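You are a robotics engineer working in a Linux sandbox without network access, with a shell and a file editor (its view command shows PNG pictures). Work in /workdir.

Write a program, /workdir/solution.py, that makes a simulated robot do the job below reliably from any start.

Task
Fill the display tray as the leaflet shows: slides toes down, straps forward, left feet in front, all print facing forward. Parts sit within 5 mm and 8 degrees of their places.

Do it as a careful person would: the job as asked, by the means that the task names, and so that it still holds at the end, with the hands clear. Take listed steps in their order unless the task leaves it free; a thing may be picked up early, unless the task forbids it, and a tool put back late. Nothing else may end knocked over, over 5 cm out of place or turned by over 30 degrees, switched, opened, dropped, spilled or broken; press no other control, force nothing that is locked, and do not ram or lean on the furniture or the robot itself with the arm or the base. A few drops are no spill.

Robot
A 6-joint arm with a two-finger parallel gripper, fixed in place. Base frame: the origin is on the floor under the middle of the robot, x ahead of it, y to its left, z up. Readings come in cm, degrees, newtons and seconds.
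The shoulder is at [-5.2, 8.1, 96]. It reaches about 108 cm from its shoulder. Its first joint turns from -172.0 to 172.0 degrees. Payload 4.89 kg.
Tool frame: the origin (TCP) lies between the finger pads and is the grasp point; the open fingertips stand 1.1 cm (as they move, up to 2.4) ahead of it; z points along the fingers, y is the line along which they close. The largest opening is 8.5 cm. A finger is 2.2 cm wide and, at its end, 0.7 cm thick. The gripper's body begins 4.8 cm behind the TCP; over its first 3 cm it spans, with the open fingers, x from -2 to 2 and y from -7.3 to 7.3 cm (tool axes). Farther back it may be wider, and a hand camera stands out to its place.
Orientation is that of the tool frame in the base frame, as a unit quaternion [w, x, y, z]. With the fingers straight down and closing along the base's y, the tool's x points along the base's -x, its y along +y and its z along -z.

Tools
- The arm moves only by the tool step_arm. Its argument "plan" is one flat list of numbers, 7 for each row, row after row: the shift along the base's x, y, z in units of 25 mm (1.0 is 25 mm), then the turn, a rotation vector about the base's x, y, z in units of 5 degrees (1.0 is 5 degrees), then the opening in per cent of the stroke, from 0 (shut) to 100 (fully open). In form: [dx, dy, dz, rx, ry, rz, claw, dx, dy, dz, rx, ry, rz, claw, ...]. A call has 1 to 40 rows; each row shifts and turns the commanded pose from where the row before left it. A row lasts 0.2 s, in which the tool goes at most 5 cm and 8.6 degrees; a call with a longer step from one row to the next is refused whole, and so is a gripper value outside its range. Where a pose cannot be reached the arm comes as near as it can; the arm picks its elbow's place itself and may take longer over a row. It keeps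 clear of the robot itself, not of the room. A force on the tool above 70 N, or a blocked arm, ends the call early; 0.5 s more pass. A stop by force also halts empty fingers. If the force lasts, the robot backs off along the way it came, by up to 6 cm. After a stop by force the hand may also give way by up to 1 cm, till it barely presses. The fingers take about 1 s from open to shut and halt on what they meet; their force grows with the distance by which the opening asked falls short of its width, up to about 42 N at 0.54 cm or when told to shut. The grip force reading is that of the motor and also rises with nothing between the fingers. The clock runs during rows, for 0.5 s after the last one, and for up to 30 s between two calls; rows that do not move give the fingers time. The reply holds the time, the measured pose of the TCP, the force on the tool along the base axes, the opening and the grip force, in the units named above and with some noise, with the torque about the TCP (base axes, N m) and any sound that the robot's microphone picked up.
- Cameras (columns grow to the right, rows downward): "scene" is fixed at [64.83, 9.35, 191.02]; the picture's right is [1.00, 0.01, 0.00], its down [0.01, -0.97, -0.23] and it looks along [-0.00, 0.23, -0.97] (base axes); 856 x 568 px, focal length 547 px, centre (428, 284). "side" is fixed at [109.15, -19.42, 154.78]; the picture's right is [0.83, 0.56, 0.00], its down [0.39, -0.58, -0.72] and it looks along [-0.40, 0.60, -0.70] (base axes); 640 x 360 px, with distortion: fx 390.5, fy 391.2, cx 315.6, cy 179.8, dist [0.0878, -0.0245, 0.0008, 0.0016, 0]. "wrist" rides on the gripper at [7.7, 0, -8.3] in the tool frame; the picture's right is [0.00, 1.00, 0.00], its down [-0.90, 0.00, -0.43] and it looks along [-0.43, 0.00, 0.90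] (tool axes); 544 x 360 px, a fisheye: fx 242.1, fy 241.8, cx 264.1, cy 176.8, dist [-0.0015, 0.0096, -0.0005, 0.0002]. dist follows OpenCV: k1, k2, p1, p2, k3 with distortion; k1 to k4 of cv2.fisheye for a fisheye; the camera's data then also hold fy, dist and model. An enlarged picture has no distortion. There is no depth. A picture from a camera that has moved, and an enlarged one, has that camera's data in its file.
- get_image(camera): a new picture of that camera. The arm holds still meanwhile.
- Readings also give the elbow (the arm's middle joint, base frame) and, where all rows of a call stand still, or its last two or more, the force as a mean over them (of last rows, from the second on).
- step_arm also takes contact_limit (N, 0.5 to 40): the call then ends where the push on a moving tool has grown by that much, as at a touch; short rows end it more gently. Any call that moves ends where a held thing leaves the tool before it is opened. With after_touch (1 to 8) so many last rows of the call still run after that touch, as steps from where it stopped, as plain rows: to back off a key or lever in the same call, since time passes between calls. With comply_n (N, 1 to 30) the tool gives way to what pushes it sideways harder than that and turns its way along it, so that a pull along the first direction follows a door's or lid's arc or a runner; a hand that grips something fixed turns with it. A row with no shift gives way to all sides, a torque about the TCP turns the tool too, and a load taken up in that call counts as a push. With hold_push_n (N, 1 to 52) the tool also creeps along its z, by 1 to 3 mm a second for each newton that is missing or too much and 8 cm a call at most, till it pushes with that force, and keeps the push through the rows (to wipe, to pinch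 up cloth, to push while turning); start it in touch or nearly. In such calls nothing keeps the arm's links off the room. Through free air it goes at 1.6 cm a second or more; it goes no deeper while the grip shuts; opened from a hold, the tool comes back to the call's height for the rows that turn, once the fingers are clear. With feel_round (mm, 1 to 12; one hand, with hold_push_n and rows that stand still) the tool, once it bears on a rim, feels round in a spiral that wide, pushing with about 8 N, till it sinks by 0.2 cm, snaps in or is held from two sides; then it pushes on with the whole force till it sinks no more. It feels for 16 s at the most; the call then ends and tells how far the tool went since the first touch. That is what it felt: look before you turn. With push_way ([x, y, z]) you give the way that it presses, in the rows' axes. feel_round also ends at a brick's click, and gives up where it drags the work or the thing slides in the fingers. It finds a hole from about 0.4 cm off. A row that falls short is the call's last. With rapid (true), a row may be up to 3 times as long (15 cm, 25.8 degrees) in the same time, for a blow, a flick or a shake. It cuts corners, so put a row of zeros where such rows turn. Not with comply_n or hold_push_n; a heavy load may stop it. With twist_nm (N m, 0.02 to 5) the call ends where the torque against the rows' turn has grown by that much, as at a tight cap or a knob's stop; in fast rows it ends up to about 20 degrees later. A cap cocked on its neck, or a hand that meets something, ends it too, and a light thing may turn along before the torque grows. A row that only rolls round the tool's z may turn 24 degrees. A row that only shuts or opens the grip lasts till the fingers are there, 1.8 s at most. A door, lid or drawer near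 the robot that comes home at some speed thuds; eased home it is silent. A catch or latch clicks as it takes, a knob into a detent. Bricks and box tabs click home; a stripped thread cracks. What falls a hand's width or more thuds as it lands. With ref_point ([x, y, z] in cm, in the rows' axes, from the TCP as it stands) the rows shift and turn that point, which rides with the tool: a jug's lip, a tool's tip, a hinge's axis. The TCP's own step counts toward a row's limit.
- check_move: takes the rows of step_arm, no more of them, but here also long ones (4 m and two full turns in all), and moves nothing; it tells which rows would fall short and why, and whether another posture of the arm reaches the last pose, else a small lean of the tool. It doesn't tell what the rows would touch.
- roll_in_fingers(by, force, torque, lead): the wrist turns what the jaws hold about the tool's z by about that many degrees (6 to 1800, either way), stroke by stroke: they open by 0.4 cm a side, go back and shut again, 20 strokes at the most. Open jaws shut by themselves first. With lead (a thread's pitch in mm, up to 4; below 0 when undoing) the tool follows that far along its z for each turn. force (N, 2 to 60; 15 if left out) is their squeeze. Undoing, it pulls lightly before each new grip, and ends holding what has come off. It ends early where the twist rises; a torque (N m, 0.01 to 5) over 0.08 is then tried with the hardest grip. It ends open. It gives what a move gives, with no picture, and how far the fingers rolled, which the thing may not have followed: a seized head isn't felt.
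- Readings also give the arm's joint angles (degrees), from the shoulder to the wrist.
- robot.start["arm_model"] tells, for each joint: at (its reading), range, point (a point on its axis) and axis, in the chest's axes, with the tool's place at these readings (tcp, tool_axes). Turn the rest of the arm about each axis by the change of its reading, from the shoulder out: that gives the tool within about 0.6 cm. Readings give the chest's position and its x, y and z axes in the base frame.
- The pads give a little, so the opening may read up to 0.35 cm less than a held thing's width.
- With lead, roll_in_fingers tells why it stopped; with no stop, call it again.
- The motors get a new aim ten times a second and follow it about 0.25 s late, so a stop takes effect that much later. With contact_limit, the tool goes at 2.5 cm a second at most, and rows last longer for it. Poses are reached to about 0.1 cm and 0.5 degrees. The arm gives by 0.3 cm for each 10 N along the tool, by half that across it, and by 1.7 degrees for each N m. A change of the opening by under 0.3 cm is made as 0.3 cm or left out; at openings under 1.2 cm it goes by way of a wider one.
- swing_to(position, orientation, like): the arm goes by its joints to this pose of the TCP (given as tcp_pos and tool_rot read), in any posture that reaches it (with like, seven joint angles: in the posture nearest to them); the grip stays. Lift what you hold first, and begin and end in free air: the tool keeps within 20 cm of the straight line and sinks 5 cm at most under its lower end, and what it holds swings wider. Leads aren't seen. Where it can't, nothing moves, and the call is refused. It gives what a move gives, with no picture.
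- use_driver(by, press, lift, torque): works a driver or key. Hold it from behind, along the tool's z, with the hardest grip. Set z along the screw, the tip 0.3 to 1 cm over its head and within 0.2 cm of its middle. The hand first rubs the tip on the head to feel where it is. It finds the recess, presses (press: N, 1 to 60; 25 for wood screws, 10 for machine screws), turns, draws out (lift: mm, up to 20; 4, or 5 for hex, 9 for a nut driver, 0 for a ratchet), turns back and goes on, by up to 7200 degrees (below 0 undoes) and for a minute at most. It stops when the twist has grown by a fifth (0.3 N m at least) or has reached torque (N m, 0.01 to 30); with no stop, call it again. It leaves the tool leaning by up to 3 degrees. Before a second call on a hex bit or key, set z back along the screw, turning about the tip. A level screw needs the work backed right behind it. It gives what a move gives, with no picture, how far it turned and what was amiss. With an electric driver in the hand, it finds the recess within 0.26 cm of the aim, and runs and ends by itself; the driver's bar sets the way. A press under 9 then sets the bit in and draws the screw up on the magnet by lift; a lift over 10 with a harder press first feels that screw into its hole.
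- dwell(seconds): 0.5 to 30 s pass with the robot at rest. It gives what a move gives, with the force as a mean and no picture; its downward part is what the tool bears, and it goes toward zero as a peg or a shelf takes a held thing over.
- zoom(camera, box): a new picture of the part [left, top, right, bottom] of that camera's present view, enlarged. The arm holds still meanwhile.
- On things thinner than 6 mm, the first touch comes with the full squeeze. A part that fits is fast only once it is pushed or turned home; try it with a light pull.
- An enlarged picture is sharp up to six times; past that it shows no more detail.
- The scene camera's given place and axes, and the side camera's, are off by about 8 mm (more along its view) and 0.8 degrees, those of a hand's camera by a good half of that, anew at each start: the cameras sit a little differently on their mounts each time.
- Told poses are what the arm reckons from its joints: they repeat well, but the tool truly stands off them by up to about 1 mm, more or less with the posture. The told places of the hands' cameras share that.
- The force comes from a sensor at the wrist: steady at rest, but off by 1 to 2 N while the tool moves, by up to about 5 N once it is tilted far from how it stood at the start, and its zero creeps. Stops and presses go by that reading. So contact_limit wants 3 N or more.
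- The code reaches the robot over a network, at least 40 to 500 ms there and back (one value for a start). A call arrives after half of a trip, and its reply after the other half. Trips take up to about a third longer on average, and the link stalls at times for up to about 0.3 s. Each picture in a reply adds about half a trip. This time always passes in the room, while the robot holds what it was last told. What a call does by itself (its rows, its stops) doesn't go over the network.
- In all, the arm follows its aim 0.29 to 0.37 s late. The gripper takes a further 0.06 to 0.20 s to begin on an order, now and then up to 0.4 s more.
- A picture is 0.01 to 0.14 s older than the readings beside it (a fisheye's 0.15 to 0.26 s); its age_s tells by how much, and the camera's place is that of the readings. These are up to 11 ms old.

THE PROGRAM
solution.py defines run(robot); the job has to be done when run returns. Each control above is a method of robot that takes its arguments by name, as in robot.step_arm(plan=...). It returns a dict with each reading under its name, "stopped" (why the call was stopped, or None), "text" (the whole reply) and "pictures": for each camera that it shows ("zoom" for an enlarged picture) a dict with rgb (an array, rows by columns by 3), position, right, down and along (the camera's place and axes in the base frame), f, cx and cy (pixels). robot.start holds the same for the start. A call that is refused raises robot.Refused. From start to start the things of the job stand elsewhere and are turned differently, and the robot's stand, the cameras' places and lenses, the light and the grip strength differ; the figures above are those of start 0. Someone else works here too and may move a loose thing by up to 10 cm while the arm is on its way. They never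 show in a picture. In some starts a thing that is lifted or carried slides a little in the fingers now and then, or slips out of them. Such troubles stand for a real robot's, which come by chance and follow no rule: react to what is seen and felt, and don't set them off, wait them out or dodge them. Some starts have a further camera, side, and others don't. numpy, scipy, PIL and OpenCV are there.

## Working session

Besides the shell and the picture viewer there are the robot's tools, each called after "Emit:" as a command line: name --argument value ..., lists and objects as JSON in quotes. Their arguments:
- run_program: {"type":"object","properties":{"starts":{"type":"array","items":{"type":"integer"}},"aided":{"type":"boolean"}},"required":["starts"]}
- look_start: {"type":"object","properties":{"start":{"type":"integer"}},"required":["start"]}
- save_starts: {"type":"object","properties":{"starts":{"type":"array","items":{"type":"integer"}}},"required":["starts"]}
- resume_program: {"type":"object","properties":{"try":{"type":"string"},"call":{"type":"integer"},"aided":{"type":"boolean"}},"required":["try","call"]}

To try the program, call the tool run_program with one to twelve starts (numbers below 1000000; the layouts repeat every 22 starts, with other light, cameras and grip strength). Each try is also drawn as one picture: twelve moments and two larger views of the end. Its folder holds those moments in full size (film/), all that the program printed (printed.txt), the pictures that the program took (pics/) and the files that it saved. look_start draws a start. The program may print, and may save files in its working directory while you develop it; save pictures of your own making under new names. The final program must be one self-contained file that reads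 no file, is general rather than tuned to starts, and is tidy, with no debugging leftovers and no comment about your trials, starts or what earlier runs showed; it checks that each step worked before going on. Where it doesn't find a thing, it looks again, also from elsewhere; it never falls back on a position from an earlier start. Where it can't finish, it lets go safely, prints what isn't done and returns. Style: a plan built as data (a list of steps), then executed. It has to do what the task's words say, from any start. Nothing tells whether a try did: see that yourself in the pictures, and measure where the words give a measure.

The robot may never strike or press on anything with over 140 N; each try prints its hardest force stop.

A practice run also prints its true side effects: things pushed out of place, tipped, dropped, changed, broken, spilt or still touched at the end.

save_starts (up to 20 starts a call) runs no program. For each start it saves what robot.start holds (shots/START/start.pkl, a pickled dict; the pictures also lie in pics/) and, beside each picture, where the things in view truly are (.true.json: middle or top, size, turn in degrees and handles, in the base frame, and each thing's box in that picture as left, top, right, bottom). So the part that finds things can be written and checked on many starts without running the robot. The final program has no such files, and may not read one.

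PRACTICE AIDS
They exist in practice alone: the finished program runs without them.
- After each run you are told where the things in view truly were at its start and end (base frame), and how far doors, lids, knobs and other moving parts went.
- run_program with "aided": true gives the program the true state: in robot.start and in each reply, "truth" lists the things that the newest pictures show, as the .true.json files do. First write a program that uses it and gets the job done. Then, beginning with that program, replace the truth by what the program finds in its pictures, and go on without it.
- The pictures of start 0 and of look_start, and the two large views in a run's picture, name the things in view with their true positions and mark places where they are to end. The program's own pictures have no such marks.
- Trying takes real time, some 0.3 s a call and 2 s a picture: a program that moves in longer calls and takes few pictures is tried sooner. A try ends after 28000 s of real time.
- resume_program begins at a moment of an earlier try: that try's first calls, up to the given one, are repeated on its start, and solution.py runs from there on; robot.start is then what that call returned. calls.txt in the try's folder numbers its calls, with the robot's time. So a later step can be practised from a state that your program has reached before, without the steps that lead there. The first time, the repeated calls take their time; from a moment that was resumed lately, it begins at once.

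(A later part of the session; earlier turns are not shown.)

View /workdir/v/a.png

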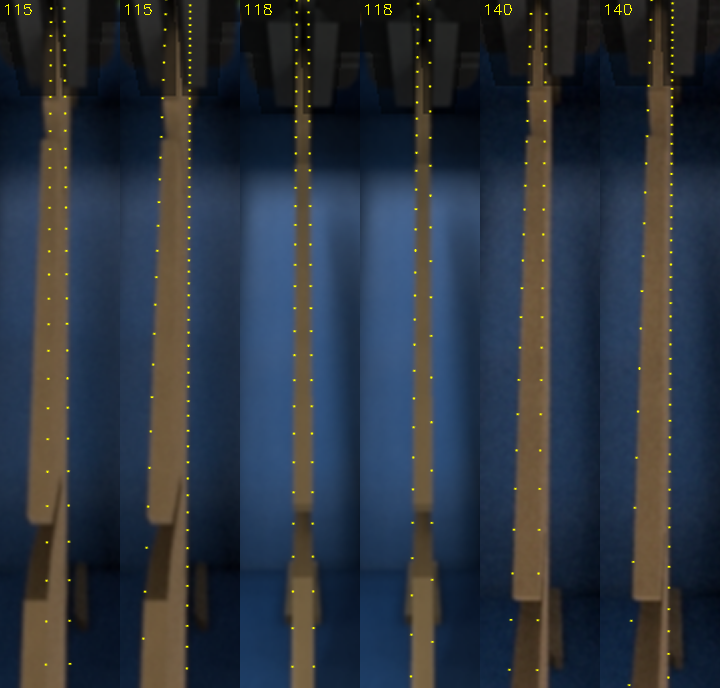

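```bash
cd /workdir; ls; wc -l src/*.py; cat dev/mk.sh; cat src/a_core.py
```

```text
dev
old
pics
runs
shots
solution.py
src
start0
v
   254 src/a_core.py
   362 src/b_vision.py
   243 src/c_things.py
   143 src/d_cell.py
   806 src/e_parts.py
   161 src/f_slides.py
   185 src/g_job.py
  2154 total
cd /workdir; cat src/[a-z]_*.py > solution.py; [ -n "$1" ] && sed -i 's/except Exception as error/except Trouble as error/' solution.py; for f in "$@"; do cat dev/$f.py >> solution.py; done; python3 -c "import ast;ast.parse(open('solution.py').read())"
"""Fill the display tray as the leaflet shows.

The job is the list PLAN at the end of this file. Each step finds its part with the cameras, takes
it, puts it in its place and looks whether it sits there.
Lengths are in cm, angles in degrees, and poses are 4 x 4 matrices in the base frame.
"""
from contextlib import suppress
from dataclasses import dataclass, field, replace
from functools import cache, cached_property
from itertools import product

import cv2
import numpy as np
from numpy.linalg import inv, norm
from scipy.ndimage import map_coordinates
from scipy.spatial.transform import Rotation


class Trouble(Exception):
    """Something did not go as planned."""


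class EmptyHand(Trouble):
    """The fingers were told to shut, and hold nothing."""


# ---------------------------------------------------------------------------------------- poses

X, Y, Z = np.eye(3)


def unit(v):
    return v / np.maximum(norm(v, axis=-1, keepdims=True), 1e-9)


def frame(origin, axes):
    pose = np.eye(4)
    pose[:3, :3], pose[:3, 3] = axes, origin
    return pose


def shift(x=0.0, y=0.0, z=0.0):
    return frame((x, y, z), np.eye(3))


def turn(axis, angle):
    return frame((0, 0, 0), cv2.Rodrigues(np.radians(angle) * np.asarray(axis, float))[0])


def nudge(six):
    """The pose given by a shift and a rotation vector."""
    return shift(*six[:3]) @ turn(six[3:6], 1)


def rotation_vector(pose):
    return Rotation.from_matrix(pose[:3, :3]).as_rotvec(degrees=True)


def apply(pose, points):
    return np.asarray(points, float) @ pose[:3, :3].T + pose[:3, 3]


def about(point, pose):
    """The same change of pose, made about a point."""
    return shift(*point) @ pose @ inv(shift(*point))


def at(pose):
    return pose[:3, 3]


def bearing(v):
    return np.degrees(np.arctan2(v[1], v[0]))


def heading(angle):
    return turn(Z, angle)[:3, 0]


def corners(low, high):
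    return np.array(list(product(*zip(low, high))), float)


def span(low, high, step):
    return np.linspace(low, high, int(np.ceil((high - low) / step - 1e-6)) + 1)


def grid(*ranges):
    return np.stack(np.meshgrid(*ranges, indexing="ij"), -1).reshape(-1, len(ranges)).astype(float)


# ------------------------------------------------------------------------------------------ arm

SHOULDER = np.array([6.0, 0.0, 96.0])            # where the first two axes cross
UPPER_ARM, FOREARM, SIDE_STEP, WRIST, HAND = 42.5, 39.2, 13.4, 10.0, 24.21
JOINT_RANGE = np.array([(-168, 168), (-9, 110), (0, 161), (-63, 270), (20, 160), (-173, 173)])
LINK_RADII = (7.3, 7.3, 5.5, 5.5, 5.5, 5.0)      # round the points along the arm, from the elbow on
STROKE = 8.51
DOWN = turn(Y, 180)                              # fingers down, closing along y, camera toward -x
CAMERA = np.array([7.7, 0.0, -8.26])             # in the tool frame
CAMERA_TILT = 25.5


def solve_arm(tool):
    """Joint angles for a tool pose, the reach to spare, and the points along the arm."""
    along = tool[:3, 2]
    wrist = at(tool) - HAND * along - SHOULDER
    q1 = bearing(wrist) - np.degrees(np.arcsin(min(1, SIDE_STEP / norm(wrist[:2]))))
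    out, side = heading(q1), heading(q1 + 90)
    link = unit(np.cross(along, side))
    knuckle = wrist - WRIST * link
    ahead, up = knuckle @ out, knuckle[2]
    stretch = np.hypot(ahead, up)
    q3 = np.arccos(np.clip((stretch**2 - UPPER_ARM**2 - FOREARM**2) / (2 * UPPER_ARM * FOREARM), -1, 1))
    q2 = np.arctan2(ahead, up) - np.arctan2(FOREARM * np.sin(q3), UPPER_ARM + FOREARM * np.cos(q3))
    q4 = q2 + q3 - np.arctan2(-link[2], link @ out)
    q5 = np.arccos(along @ side)
    q6 = np.arctan2(np.cross(tool[:3, 0], link) @ along, -link @ tool[:3, 0])
    elbow = UPPER_ARM * (np.sin(q2) * out + np.cos(q2) * Z)
    chain = [elbow, knuckle - (SIDE_STEP - 0.7) * side, knuckle + side, knuckle, wrist, wrist + 10 * along]
    return np.r_[q1, np.degrees([q2, q3, q4, q5, q6])], UPPER_ARM + FOREARM - stretch, SHOULDER + chain


def tool_axes(q):
    return (turn(Z, q[0]) @ turn(Y, q[1] + q[2] - q[3]) @ turn(X, 90 - q[4]) @ DOWN @ turn(Z, q[5]))[:3, :3]


def reachable(tool, spare=0.5):
    q, left, _ = solve_arm(tool)
    return left >= spare and bool(np.all((q >= JOINT_RANGE[:, 0]) & (q <= JOINT_RANGE[:, 1])))


def outward(point):
    return unit((point - SHOULDER) * (1, 1, 0))


def drawn_in(tool, spare=1.0):
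    """The pose, moved toward the robot as far as the reach asks, or away from it as far as the elbow asks."""
    for _ in range(12):
        q, left, _ = solve_arm(tool)
        if left >= spare and q[1] >= JOINT_RANGE[1, 0]:
            break
        tool = shift(*outward(at(tool)) * (left - spare - 0.05 if left < spare else 2)) @ tool
    return tool


def fingertip(gap):
    """How far the fingertips stand ahead of the TCP at this opening."""
    return np.sqrt(5.75**2 - (gap / 2 - 0.57) ** 2) - 3.3


def fingertips(gap):
    return corners((-1.1, -gap / 2 - 0.7, fingertip(gap)), (1.1, gap / 2 + 0.7, fingertip(gap)))


def hand_balls(gap):
    """Balls (x, y, z, radius) in the tool frame that cover the gripper and its camera."""
    tip, pad = fingertip(gap), gap / 2
    finger = [(x, pad + 0.35, tip - 0.35, 0.35) for x in (-0.8, 0, 0.8)]
    finger += [(x, pad + 0.6, tip - back, 0.65) for x in (-0.5, 0.5) for back in (1.5, 2.8)]
    finger += [(0, pad + 1.2, tip - 4.2, 1.3), (0, pad + 1.8, tip - 5.6, 1.5)]
    finger += [(x, y, -6.6, 1.6) for x in (-0.5, 0.5) for y in (1.2, 3.3, 4.7 + gap / 9)]
    body = [(0, 0, -9.5, 4.0), (0, 0, -13, 4.2), (4.5, 0, -11.5, 2.2), (8.3, 0, -9.7, 2.7)]
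    return np.vstack([finger, np.array(finger) * (1, -1, 1, 1), body])


def distance_to(points, boxes):
    """Each point's distance from the nearest of the boxes (pose, low, high); below 0 inside one."""
    poses, low, high = (np.array(column) for column in zip(*boxes))
    local = (points - poses[:, None, :3, 3]) @ poses[:, :3, :3]
    excess = np.maximum(low[:, None] - local, local - high[:, None])
    return np.min(norm(np.maximum(excess, 0), axis=2) + np.minimum(excess.max(2), 0), axis=0)


def clearance(tool, balls, boxes):
    """The least distance to the boxes from the arm and from balls that ride on the tool."""
    chain = solve_arm(tool)[2]
    links = np.linspace(chain[:-1], chain[1:], 6).reshape(-1, 3)
    radii = np.r_[balls[:, 3], np.linspace(LINK_RADII[:-1], LINK_RADII[1:], 6).ravel()]
    return np.min(distance_to(np.vstack([apply(tool, balls[:, :3]), links]), boxes) - radii)


def straight(start, goal, step=4.0, angle=6.0):
    """Poses along the straight line, the goal included."""
    rotation = rotation_vector(goal @ inv(start))
    count = int(max(1, np.ceil(norm(at(goal) - at(start)) / step), np.ceil(norm(rotation) / angle)))
    return [frame(at(start) + t * (at(goal) - at(start)), (turn(rotation, t) @ start)[:3, :3])
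            for t in np.arange(1, count + 1) / count]


def sweep_round(start, goal):
    """Poses along an arc round the robot, on which the wrist's joints turn evenly."""
    def polar(tool):
        offset = at(tool) - SHOULDER
        return np.r_[bearing(offset), norm(offset[:2]), offset[2], solve_arm(tool)[0]]

    a, b = polar(start), polar(goal)
    change = abs(b - a)
    turning = change[3] + abs((b - a)[4:7] @ (1, 1, -1)) + change[7] + change[8]
    count = int(max(1, change[0] / 3, norm(change[1:3]) / 3.5, turning / 8) + 1)
    stations = np.linspace(a, b, count + 1)[1:-1]
    return [drawn_in(frame(SHOULDER + s[1] * heading(s[0]) + s[2] * Z, tool_axes(s[3:]))) for s in stations] + [goal]


class Arm:
    """Moves the tool and keeps the newest readings."""

    def __init__(self, robot):
        self.robot = robot
        self._read(robot.start)
        self.gap = min(self.width, STROKE)

    def _read(self, reply):
        w, x, y, z = reply["tool_rot"]
        self.pose = frame(reply["tcp_pos"], Rotation.from_quat([x, y, z, w]).as_matrix())
        self.width = reply["width"]
        self.force = np.array(reply.get("mean force", reply["wrist_force"]), float)
        self.stopped = reply["stopped"]

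    def follow(self, poses, touch=None):
        """Go through the poses and come to rest. Returns False if a touch or a stop ended the move early."""
        rows, last = [], self.pose
        for pose in poses:
            for part in straight(last, pose, 4.8, 8.4):
                rows.append((np.r_[(at(part) - at(last)) / 2.5, rotation_vector(part @ inv(last)) / 5], part))
                last = part
        rows += [(np.zeros(6), last)] * 2
        options = {"contact_limit": float(touch)} if touch else {}
        for first in range(0, len(rows), 40):
            batch = rows[first:first + 40]
            plan = [float(value) for row, _ in batch for value in (*row, 100 * self.gap / STROKE)]
            self._read(self.robot.step_arm(plan=plan, **options))
            if self.gap == 0 and self.width < 0.15:
                raise EmptyHand("it is not in the fingers")
            if self.stopped or norm(at(self.pose) - at(batch[-1][1])) > 0.7:
                return False
        return True

    def settle(self, goal):
        """Go to a pose close by, and take out the error that the readings show."""
        for _ in range(4):
            if norm(at(self.pose) - at(goal)) < 0.04 and norm(rotation_vector(goal @ inv(self.pose))) < 0.25:
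                break
            self.follow(straight(self.pose, goal, 1.5))

    def grip(self, gap):
        self.gap = float(np.clip(gap, 0, STROKE))
        self.follow([])
        return self.width

    def load(self):
        """The downward force on the tool, read at rest."""
        self.follow([])
        return -self.force[2]
```

```bash
cd /workdir; cat src/b_vision.py
```

```text
# --------------------------------------------------------------------------------------- vision

# Limits of sqrt(red) - sqrt(green) and of sqrt(blue) - sqrt(green), with the wood as white balance.
COLOURS = {
    "blue": [(-9, -0.4, 0.6, 9)], "pink": [(1.3, 4.0, -0.6, 1.05)], "green": [(-9, -0.2, -9, -1.1)],
    "orange": [(2.15, 4.4, -9, -1.8), (0.6, 4.4, -9, -2.85)], "purple": [(0.25, 2.1, 1.05, 9)],
    "red": [(3.7, 12, -2.3, 1.0)], "wood": [(0.65, 2.35, -2.9, -0.95)], "grey": [(-0.45, 0.95, -1.2, 0.45)],
}
WOOD_TINT = np.array([0.27, 0.0, -0.40])         # log of red, green and blue over green


@dataclass
class Camera:
    """What is learnt about a camera: the error of its mount, and its white balance."""
    error: np.ndarray = field(default_factory=lambda: np.zeros(6))
    gain: np.ndarray = field(default_factory=lambda: np.ones(3, np.float32))

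    def balance(self, views):
        pixels = np.log(np.vstack([view.rgb[::3, ::3].reshape(-1, 3) for view in views]) + 4)
        tint = pixels - pixels[:, [1]]
        wood = tint[np.all(abs(tint - WOOD_TINT) < (0.2, 1, 0.22), axis=1)]
        if len(wood) > 500:
            self.gain = np.exp(WOOD_TINT - np.median(wood, axis=0)).astype(np.float32)


class View:
    """An undistorted picture with its camera's pose. A picture from the hand also has the tool's."""

    def __init__(self, picture, camera, tool=None, gap=None):
        self.rgb = cv2.GaussianBlur(picture["rgb"].astype(np.float32), (0, 0), 0.7)
        self.focal, self.centre = picture["f"], np.array([picture["cx"], picture["cy"]]) - 0.5
        axes = Rotation.from_matrix(np.array([picture[k] for k in ("right", "down", "along")]).T).as_matrix()
        self.told = frame(picture["position"] if tool is None else apply(tool, CAMERA), axes)
        self.camera, self.tool, self._channels = camera, tool, {}
        self.free = np.ones(self.rgb.shape[:2], np.uint8)
        if tool is not None:
            self._mask_hand(gap)

    @property
    def pose(self):
        return self.told @ nudge(self.camera.error)

    def pixels(self, local):
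        """Where points, given in the camera's frame, lie in the picture."""
        return self.focal * local[..., :2] / np.maximum(local[..., 2:], 0.5) + self.centre

    def _mask_hand(self, gap):
        tip, pad = fingertip(gap), gap / 2
        finger = [corners((-1.1, pad, tip - 3.8), (1.1, pad + 0.9, tip)),
                  np.vstack([corners((-1.4, pad + 0.2, tip - 3.2), (1.4, pad + 1.7, tip - 3.2)),
                             corners((-2, min(pad, 1), -6), (2, 6.6, -6))])]
        for part in finger + [part * (1, -1, 1) for part in finger] + [corners((-3, -4.5, -8), (3, 4.5, -4.4))]:
            shape = self.pixels(apply(inv(self.pose) @ self.tool, part))
            cv2.fillConvexPoly(self.free, cv2.convexHull(np.round(shape).astype(np.int32)), 0)

    def channel(self, name):
        """A picture of one quality: how well a colour is met, brightness, thin bright lines or all hues."""
        if name not in self._channels:
            root = np.sqrt(self.rgb * self.camera.gain)
            red, green, blue = np.moveaxis(root, 2, 0)
            if name in COLOURS:
                a, b = red - green, blue - green
                inside = [np.min([a - a0, a1 - a, b - b0, b1 - b], axis=0) for a0, a1, b0, b1 in COLOURS[name]]
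                image = np.clip(0.5 + np.max(inside, axis=0) / 0.7, 0, 1)
            elif name == "bright":
                image = root.mean(2) / 1.5
            elif name == "rim":
                image = np.maximum(blue - 0.7 * red, 1.5) / 1.2
            elif name == "line":
                size = 2 * int(0.5 * self.focal / (at(self.pose)[2] - TABLE - 8)) + 3
                hill = cv2.morphologyEx(self.channel("bright"), cv2.MORPH_TOPHAT, np.ones((size, size)))
                image = np.tanh(2.5 * hill) * self.channel("wood")
            elif name == "plain":
                lines = self.line_distances.min(0)
                image = self.channel("wood") * np.clip(lines / 6, 0, 1)
            else:
                image = np.dstack([root.mean(2) / 1.5, (red - green) / 1.5, (blue - green) / 1.5])
            self._channels[name] = np.ascontiguousarray(image, np.float32)
        return self._channels[name]

    @cached_property
    def line_distances(self):
        """For each of eight directions, the pixels' distance from the nearest straight edge that runs that way."""
        bright, _, blue = np.moveaxis(self.channel("hues"), 2, 0)
        finder = cv2.createLineSegmentDetector(cv2.LSD_REFINE_NONE, 0.7, 0.6, 1.1)
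        found = [finder.detect(np.clip(image, 0, 255).astype(np.uint8))[0] for image in (24 * bright, 150 + 50 * blue)]
        sheets = np.ones((8, *bright.shape), np.uint8)
        for start, end in (line.reshape(2, 2) for lines in found if lines is not None for line in lines):
            if norm(end - start) > 12:
                for k in (-0.5, 0.5):
                    cv2.line(sheets[round(bearing(end - start) / 22.5 + k) % 8], *np.int32(np.round([start, end])), 0)
        return np.array([cv2.distanceTransform(sheet, cv2.DIST_L2, 3) for sheet in sheets])

    def flattened(self, image, plane, half, step):
        """The image laid onto a plane, as a square map round the plane's origin, with rows along y."""
        local = inv(self.pose) @ plane @ shift(-half * step, -half * step)
        lens = np.array([[self.focal, 0, self.centre[0]], [0, self.focal, self.centre[1]], [0, 0, 1]])
        mapping = lens @ np.c_[local[:3, :2] * step, at(local)]
        size = 2 * half + 1
        flat = cv2.warpPerspective(image, mapping, (size, size), flags=cv2.INTER_LINEAR | cv2.WARP_INVERSE_MAP)
        return flat * (np.add.outer(np.arange(size) * mapping[2, 1], np.arange(size) * mapping[2, 0]) > -mapping[2, 2])


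def plan_view(views, name, plane, half, step):
    """The mean of the views' channel on a plane, and how many of them show each spot."""
    total = sum(view.flattened(view.channel(name) * view.free, plane, half, step) for view in views)
    count = sum(view.flattened(view.free.astype(np.float32), plane, half, step) for view in views)
    return total / np.maximum(count, 1), count


def scan(views, pattern, centre, radius, yaws, step, count=1):
    """The best (score, pose) on the table for a pattern of level patches.

    A patch is (channel, height, x0, x1, y0, y1, weight), and adds its weighted mean to the score.
    """
    inner = int(radius / step)
    half = inner + int(max(np.hypot(max(map(abs, p[2:4])), max(map(abs, p[4:6]))) for p in pattern) / step) + 2
    maps = {key: plan_view(views, key[0], shift(centre[0], centre[1], TABLE + key[1]), half, step)[0]
            for key in {patch[:2] for patch in pattern}}
    found = []
    for yaw in yaws:
        spin = cv2.getRotationMatrix2D((half, half), float(yaw), 1)
        sums = {key: cv2.integral(cv2.warpAffine(image, spin, image.shape), sdepth=cv2.CV_32F)
                for key, image in maps.items()}
        score = np.zeros((2 * inner + 1,) * 2, np.float32)
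        for patch in pattern:
            x0, x1, y0, y1 = (half - inner + round(v / step) + k for v, k in zip(patch[2:6], (0, 1, 0, 1)))
            a, b, c, d = (sums[patch[:2]][y:y + len(score), x:x + len(score)] for y in (y0, y1) for x in (x0, x1))
            score += (d - b - c + a) * (patch[6] / ((x1 - x0) * (y1 - y0)))
        for _ in range(count):
            _, best, _, spot = cv2.minMaxLoc(score)
            offset = (np.array(spot) - inner) * step
            found.append((best, shift(centre[0], centre[1], TABLE) @ turn(Z, yaw) @ shift(*offset)))
            cv2.circle(score, spot, int(3 / step), -9, -1)
    kept = []
    for best, pose in sorted(found, key=lambda item: -item[0]):
        if all(norm(at(pose) - at(other)) > 3 for _, other in kept):
            kept.append((best, pose))
    return kept[:count]


def edge(start, end, out, step=0.4):
    """Marks along a straight edge: rows of a point, the edge's way and the way out of the thing."""
    start, end = np.array(start, float), np.array(end, float)
    count = max(2, round(norm(end - start) / step))
    points = start + (np.arange(count)[:, None] + 0.5) / count * (end - start)
    return np.c_[points, np.tile(np.r_[unit(end - start), out], (count, 1))]


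def strip(start, end, across, width=0.3, step=0.4):
    """Marks along both sides of a narrow face."""
    return np.vstack([edge(start + side * across * width / 2, end + side * across * width / 2, side * across, step)
                      for side in (-1, 1)])


def outline(parts, eye, step=0.3):
    """Marks along the outline of a union of convex parts, as seen from eye."""
    ahead = unit(np.vstack(parts).mean(0) - eye)
    first = unit(np.cross(ahead, np.eye(3)[np.argmin(abs(ahead))]))
    axes = np.c_[first, np.cross(ahead, first), ahead]

    def flat(points):
        local = (points - eye) @ axes
        return local[:, :2] / np.maximum(local[:, 2:], 0.5)

    rings = [part[cv2.convexHull(flat(part).astype(np.float32), returnPoints=False)[:, 0]] for part in parts]
    marks = []
    for ring in rings:
        sides = np.roll(ring, -1, 0) - ring
        ends = np.cumsum(norm(np.cross(sides, unit(ring - eye)), axis=1))
        starts, along = np.r_[0, ends[:-1]], np.arange(step / 2, ends[-1], step)
        k = np.searchsorted(ends, along)
        points = ring[k] + sides[k] * ((along - starts[k]) / (ends[k] - starts[k]))[:, None]
        out = unit(np.cross(sides[k], points - eye))
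        probes, clear = flat(points + 0.05 * out), np.ones(len(k), bool)
        for other in rings:
            shape = flat(other)
            way, offset = np.roll(shape, -1, 0) - shape, probes[:, None] - shape
            clear &= np.any(way[:, 0] * offset[..., 1] - way[:, 1] * offset[..., 0] < 0, axis=1)
        marks.append(np.c_[points, unit(sides[k]), out][clear])
    return np.vstack(marks)


def free_share(eye, points, boxes):
    """How far along the way from eye to each point the first box is met; 1 where none is."""
    share = np.ones(len(points))
    for pose, low, high in boxes:
        start, end = apply(inv(pose), eye), apply(inv(pose), points)
        times = (np.array([low, high])[:, None] - start) / (end - start + 1e-9)
        enter, leave = np.maximum(times.min(0).max(1), 0), times.max(0).min(1)
        share = np.where(enter < leave, np.minimum(share, enter), share)
    return share


def unhidden(cues, boxes):
    """The cues without the marks that lie behind boxes, which are given in the same frame."""
    return lambda eye: [(name, marks[free_share(eye, marks[:, :3], boxes) == 1]) for name, marks in cues(eye)]


def find_edges(view, name, local, marks, reach):
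    """Look across each mark for a drop of the channel (for "hues": any change) within reach.

    Returns, for the marks in sight, their points, the edges' pixels, the normals, the pixels per cm
    and whether an edge was found.
    """
    points = apply(local, marks[:, :3])
    spot = view.pixels(points)
    way = unit(view.pixels(points + 0.02 * marks[:, 3:6] @ local[:3, :3].T) - spot)
    normal = way[:, ::-1] * (-1, 1)
    outer = view.pixels(points + 0.02 * marks[:, 6:9] @ local[:3, :3].T) - spot
    normal *= np.where(np.sum(outer * normal, axis=1, keepdims=True) < 0, -1, 1)
    shown = (points[:, 2] > 3) & (map_coordinates(view.free, spot[:, ::-1].T, order=0) > 0)
    points, spot, way, normal = points[shown], spot[shown], way[shown], normal[shown]
    scale = view.focal / points[:, 2]
    if not len(points):
        return marks[shown, :3], spot, normal, scale, scale > 0
    ticks = np.arange(-12, 13)
    pitch = np.maximum(reach * scale, 2.5) / 9
    lines = (spot[:, None] + (pitch[:, None] * ticks)[..., None] * normal[:, None]).astype(np.float32)
    profile = sum(cv2.remap(view.channel(name), lines + np.float32(k * way[:, None]), None, cv2.INTER_LINEAR,
                            borderMode=cv2.BORDER_REPLICATE) for k in (-2, -1, 0, 1, 2)) / 5
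    drop = profile[:, :-4] - profile[:, 4:]
    drop = norm(drop, axis=2) if drop.ndim == 3 else drop
    peak = (drop[:, 1:-1] >= drop[:, :-2]) & (drop[:, 1:-1] > drop[:, 2:])
    k = np.argmax(np.sqrt(np.maximum(drop[:, 1:-1], 0)) * peak * np.exp(-0.5 * (ticks[3:-3] / 8) ** 2), axis=1)
    before, top, after = (drop[np.arange(len(k)), k + j] for j in range(3))
    offset = ticks[3:-3][k] + np.clip(0.5 * (before - after) / np.minimum(before - 2 * top + after, -1e-6), -1, 1)
    found = peak[np.arange(len(k)), k] & (top > 0.1)
    return marks[shown, :3], spot + (offset * pitch)[:, None] * normal, normal, scale, found


def adjust(views, cues, placing, spread, reaches):
    """Vary numbers, from 0 and within their spread, till a model's edges lie on those in the views.

    placing(numbers, view) gives the model's pose in the camera's frame, and cues(eye) its pairs of
    channel and marks. Returns the numbers, and the share of the marks that then lie on an edge.
    """
    spread = np.array(spread, float)
    numbers, loose = np.zeros(len(spread)), np.flatnonzero(spread)
    for reach in reaches:
        groups = []
        for view in views:
            local = placing(numbers, view)
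            rows = [find_edges(view, name, local, marks, reach) for name, marks in cues(at(inv(local)))]
            groups.append([np.concatenate(column) for column in zip(*rows)])
        scale, found = (np.concatenate([group[k] for group in groups]) for k in (3, 4))

        def misses(values):
            return np.concatenate([np.sum((view.pixels(apply(placing(values, view), points)) - edges) * normal, axis=1)
                                   for view, (points, edges, normal, _, _) in zip(views, groups)])

        miss = misses(numbers)
        slope = np.array([(misses(numbers + 1e-3 * np.eye(len(spread))[k]) - miss) / 1e-3 for k in loose]).T
        width, change = np.maximum(0.45 * reach * scale, 1.0), np.zeros(len(loose))
        for _ in range(4):
            weight = found / (1 + ((miss + slope @ change) / width) ** 2) ** 2 / (2 * width) ** 2
            stiffness = slope.T @ (slope * weight[:, None]) + np.diag(spread[loose] ** -2)
            change = -np.linalg.solve(stiffness, slope.T @ (weight * miss) + numbers[loose] / spread[loose] ** 2)
        numbers[loose] += change
    close = found & (abs(miss + slope @ change) < np.maximum(0.08 * scale, 1.0))
    return numbers, close.sum() / max(len(close), 30)


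def fit(views, cues, pose, spread, reaches=(0.8, 0.5, 0.3, 0.2, 0.12, 0.12), held=False):
    """Refine the pose of a thing, in the room or (held) in the tool's frame. Also gives the share that fits."""
    start = {view: inv(view.pose) @ (view.tool @ pose if held else pose) for view in views}
    numbers, share = adjust(views, cues, lambda values, view: start[view] @ nudge(values), spread, reaches)
    return pose @ nudge(numbers), share


def share_of(result):
    return result[1]


@dataclass
class Appearance:
    """What a thing looks like, however it lies.

    A patch is a channel and the points that have it. A coloured thing has patches on it and, as others,
    patches beside it. A card has patches on its front, others on its back, and marks along its edges.
    """
    patches: list
    others: list
    marks: np.ndarray = None


class Hunt:
    """Finds a thing that may lie in any pose, by scoring random poses and varying the best ones further."""

    # poses kept, rounds, cm and degrees of change, pixels by which edges may be off
    STAGES = ((2500, 10, 2.0, 16, 11), (800, 25, 1.2, 10, 7), (250, 50, 0.7, 6, 4), (80, 80, 0.35, 3, 2.5))

    def __init__(self, appearance, views, boxes, decoys):
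        """Nothing is sought behind the boxes, nor in line with the decoys, which are boxes too."""
        self.appearance, self.views, self.depths = appearance, views, []
        self.body = np.vstack([points for _, points in appearance.patches])
        self.random = np.random.default_rng(0)
        for view in views:
            rows, columns = view.free.shape
            rays = (grid(range(1, rows, 3), range(1, columns, 3))[:, ::-1] - view.centre) / view.focal
            eye, far = at(view.pose), apply(view.pose, 100 * np.c_[rays, np.ones(len(rays))])
            depth = 100 * free_share(eye, far, boxes) * (free_share(eye, far, decoys) == 1)
            depth = cv2.resize(depth.reshape((rows + 1) // 3, -1), (columns, rows), interpolation=cv2.INTER_NEAREST)
            self.depths.append(np.pad((depth * view.free)[1:-1, 1:-1], 1))

    def evidence(self, view, depth, poses, slack):
        """How much one view speaks for each pose. Hidden points add nothing."""
        local, thing = (inv(view.pose) @ poses).astype(np.float32), self.appearance

        def project(points):
            points = points.astype(np.float32) @ local[:, :3, :3].transpose(0, 2, 1) + local[:, None, :3, 3]
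            spot = view.pixels(points)
            column, row = np.moveaxis(np.clip(spot + 0.5, 0, np.array(depth.shape[::-1]) - 1).astype(int), 2, 0)
            return spot, (row, column), points[..., 2] < depth[row, column] + 0.7

        def area(patches, usual):
            return np.hstack([(view.channel(name)[index] - usual) * shown
                              for name, points in patches for _, index, shown in [project(points)]]).mean(1)

        if thing.marks is None:
            return area(thing.patches, 0.4) - 0.6 * area(thing.others, 0)
        facing = np.sum(local[:, :3, 1] * unit(local[:, :3, 3]), axis=1)
        face = np.where(facing > 0, area(thing.patches, 0.9), area(thing.others, 0.9))
        spot, (row, column), shown = project(thing.marks[:, :3])
        way = project(thing.marks[:, :3] + thing.marks[:, 3:6])[0] - spot
        sheet = np.round(bearing(np.moveaxis(way, 2, 0)) / 22.5).astype(int) % 8
        near = 1 / (1 + (view.line_distances[sheet, row, column] / slack) ** 2)
        edges = np.mean((near - 0.3) * shown * np.minimum(norm(way, axis=2) / 5, 1), axis=1)
        return edges + face * np.minimum(2 * abs(facing), 0.8)

    def score(self, poses, slack=2.5):
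        return np.mean([self.evidence(*pair, poses, slack) for pair in zip(self.views, self.depths)], axis=0)

    def varied(self, poses, reach, angle):
        """Each pose shifted and turned about its middle at random, and kept over the table."""
        change = self.random.normal(size=(len(poses), 6)) * self.random.uniform(0.1, 1, (len(poses), 6))
        poses, middle = poses.copy(), self.body.mean(0)
        places = poses[:, :3, :3] @ middle + poses[:, :3, 3] + reach * change[:, :3]
        poses[:, :3, :3] = poses[:, :3, :3] @ Rotation.from_rotvec(angle * change[:, 3:], degrees=True).as_matrix()
        poses[:, :3, 3] = places - poses[:, :3, :3] @ middle
        poses[:, 2, 3] = np.maximum(poses[:, 2, 3], TABLE - (poses[:, 2, :3] @ self.body.T).min(1))
        return poses

    def best(self, seeds, count):
        """The best poses that differ from each other, starting near the seeds and far round them."""
        seeds = np.array(seeds)[np.arange(15000) % len(seeds)]
        poses = np.vstack([self.varied(seeds, *spread) for spread in ((2, 15), (6, 60), (10, 150), (16, 150))])
        scores = np.hstack([self.score(batch, 12) for batch in np.split(poses, 20)])
        for keep, rounds, reach, angle, slack in self.STAGES:
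            poses = poses[np.argsort(-scores)[:keep]]
            scores = self.score(poses, slack)
            for _ in range(rounds):
                trials = self.varied(poses, reach, angle)
                gains = self.score(trials, slack) - scores
                poses[gains > 0], scores = trials[gains > 0], scores + np.maximum(gains, 0)
        found = []
        for pose in poses[np.argsort(-scores)]:
            if all(abs(apply(pose, self.body) - apply(other, self.body)).max() > 2 for other in found):
                found.append(pose)
        return found[:count]
```

```bash
cd /workdir; cat src/d_cell.py
```

```text
# ------------------------------------------------------------------------------ moving and looking

TABLE_BOX = (shift(z=TABLE), np.array([-200, -200, -9]), np.array([200, 200, 0]))


def dip(tool, *gaps):
    """How far the arm has to rise for the hand, at these openings, to stay clear of the table."""
    balls = np.vstack([np.r_[hand_balls(gap), np.c_[fingertips(gap), np.zeros(8)]] for gap in gaps])
    return max(0, 0.15 - clearance(tool, balls, [TABLE_BOX]))


class Thing:
    """Boxes that the arm keeps off. A thing stands on the table, or rides on another or on the arm."""

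    def __init__(self, cell, *bounds):
        self.cell, self.bounds = cell, np.array(bounds, float)
        self.base = self.local = None
        cell.things.append(self)

    @property
    def pose(self):
        return self.local if self.base is None else self.base.pose @ self.local

    def locate(self, pose, base=None):
        self.base, self.local = base, pose if base is None else inv(base.pose) @ pose

    def boxes(self, seen_from=np.eye(4)):
        return [(inv(seen_from) @ self.pose, *box) for box in self.bounds]

    def points(self, step):
        return np.vstack([grid(*(span(a, b, step) for a, b in zip(*box))) for box in self.bounds])

    def height_at(self, pose):
        """How high over the table its lowest point is at this pose."""
        return apply(pose, self.points(99))[:, 2].min() - TABLE


class Cell:
    """The arm, its cameras and what is known to stand round it."""

    def __init__(self, robot):
        self.robot, self.arm = robot, Arm(robot)
        self.wrist, self.overhead = Camera(), Camera()
        self.things = []

    @property
    def held(self):
        return next((thing for thing in self.things if thing.base is self.arm), None)

    def obstacles(self, *but, seen_from=np.eye(4)):
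        but = (self.held, *but)
        return [box for thing in self.things if thing.local is not None and thing not in but
                for box in thing.boxes(seen_from)]

    def balls(self, gap):
        """Balls that cover the hand and what it holds."""
        if not self.held:
            return hand_balls(gap)
        points = apply(self.held.local, self.held.points(3.0))
        return np.vstack([hand_balls(self.arm.width), np.c_[points, np.full(len(points), 0.3)]])

    def room(self, tool, gap, *but):
        """How far the empty hand and the arm are, at this pose, from all but the given things."""
        return clearance(tool, hand_balls(gap), self.obstacles(*but)) if reachable(tool) else -99

    def travel(self, goal, gap=STROKE):
        """Go to a pose over whatever stands in between. An empty hand opens to gap on the way."""
        arm = self.arm
        arm.gap = arm.gap if self.held else gap
        balls, start = self.balls(max(gap, min(arm.width, STROKE))), arm.pose
        boxes = self.obstacles() + [TABLE_BOX]
        at_ends = min(2.5, clearance(start, balls, boxes), clearance(goal, balls, boxes))
        routes = []
        for level in range(0 if norm(at(goal) - at(start)) < 12 else 18, 50, 4):
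            up, down = ([pose] + [drawn_in(shift(z=rise) @ pose)
                                  for rise in span(0, max(0, TABLE + level - at(pose)[2]), 3.5)[1:]]
                        for pose in (start, goal))
            across = sweep_round(up[-1], down[-1])
            lack = max(wanted - clearance(pose, balls, boxes)
                       for poses, wanted in ((up + down, at_ends), (across, 2.5)) for pose in poses)
            routes.append((lack, up[1:] + across + down[-2::-1]))
            if lack < 0.1:
                break
        self.go(min(routes, key=lambda item: item[0])[1])

    def go(self, poses):
        if not self.arm.follow(poses):
            raise Trouble(f"the arm did not get through ({self.arm.stopped})")

    def rise(self, height, step=2.0):
        self.go([drawn_in(pose, 0.4) for pose in straight(self.arm.pose, shift(z=height) @ self.arm.pose, step)])

    def lower(self, *goals, limit=5.0):
        """Go down through the poses, or till the hand meets something. Returns the height that is left."""
        legs = zip((self.arm.pose, *goals), goals)
        self.arm.follow([pose for leg in legs for pose in straight(*leg, 0.5)], touch=limit)
        return at(self.arm.pose)[2] - at(goals[-1])[2]

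    def snap(self, target, radius):
        """A picture from the hand of a point's surroundings."""
        local = apply(inv(self.arm.pose @ shift(*CAMERA) @ turn(Y, -CAMERA_TILT) @ turn(Z, 90)), target)
        lens = self.robot.start["pictures"]["wrist"]
        size = np.array(lens["rgb"].shape[1::-1])
        half = np.clip(lens["f"] * np.arctan(radius / norm(local)), 45, size[1] / 2 - 1)
        spot = (lens["cx"], lens["cy"]) + lens["f"] * np.arctan2(norm(local[:2]), local[2]) * unit(local[:2])
        spot = np.clip(spot, half, size - half)
        reply = self.robot.zoom(camera="wrist", box=[float(v) for v in (*(spot - half), *(spot + half))])
        return View(reply["pictures"]["zoom"], self.wrist, self.arm.pose, self.arm.width)

    def look(self, target, azimuth, pitch, distance, radius, roll=0.0):
        """Point the hand's camera at a target along an azimuth, pitch away from straight down."""
        place = target + distance * apply(turn(Z, azimuth) @ turn(Y, -pitch), Z)
        for _ in range(60):
            ahead, back = unit(target - place), -heading(azimuth + roll)
            back = unit(back - ahead * (back @ ahead))
            tool = frame(place, np.c_[back, np.cross(ahead, back), ahead]) @ turn(Y, 13) @ shift(*-CAMERA)
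            if solve_arm(tool)[1] < 1:
                place = place - outward(place)
            elif solve_arm(tool)[0][1] < JOINT_RANGE[1, 0]:
                place = place + 2 * outward(place)
            elif not reachable(tool):
                azimuth += 10 if solve_arm(tool)[0][5] > 0 else -10
                place = place + outward(place)
            elif clearance(tool, self.balls(STROKE), self.obstacles()) < 3:
                place = place + 1.5 * Z
            else:
                self.travel(tool)
                return self.snap(target, radius)
        raise Trouble("there is no place to look from")

    def look_down(self, target, distance, radius):
        return self.look(target, bearing(outward(target)), 8, distance, radius)

    def look_about(self, target, azimuths, pitch, distance, radius):
        """Views of a point from above and from several sides."""
        return [self.look(target, bearing(outward(target)) + azimuth, pitch if azimuth else 5, distance, radius)
                for azimuth in azimuths]

    def look_overhead(self):
        rows, columns = self.robot.start["pictures"]["scene"]["rgb"].shape[:2]
        return View(self.robot.zoom(camera="scene", box=[0, 0, columns, rows])["pictures"]["zoom"], self.overhead)
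```

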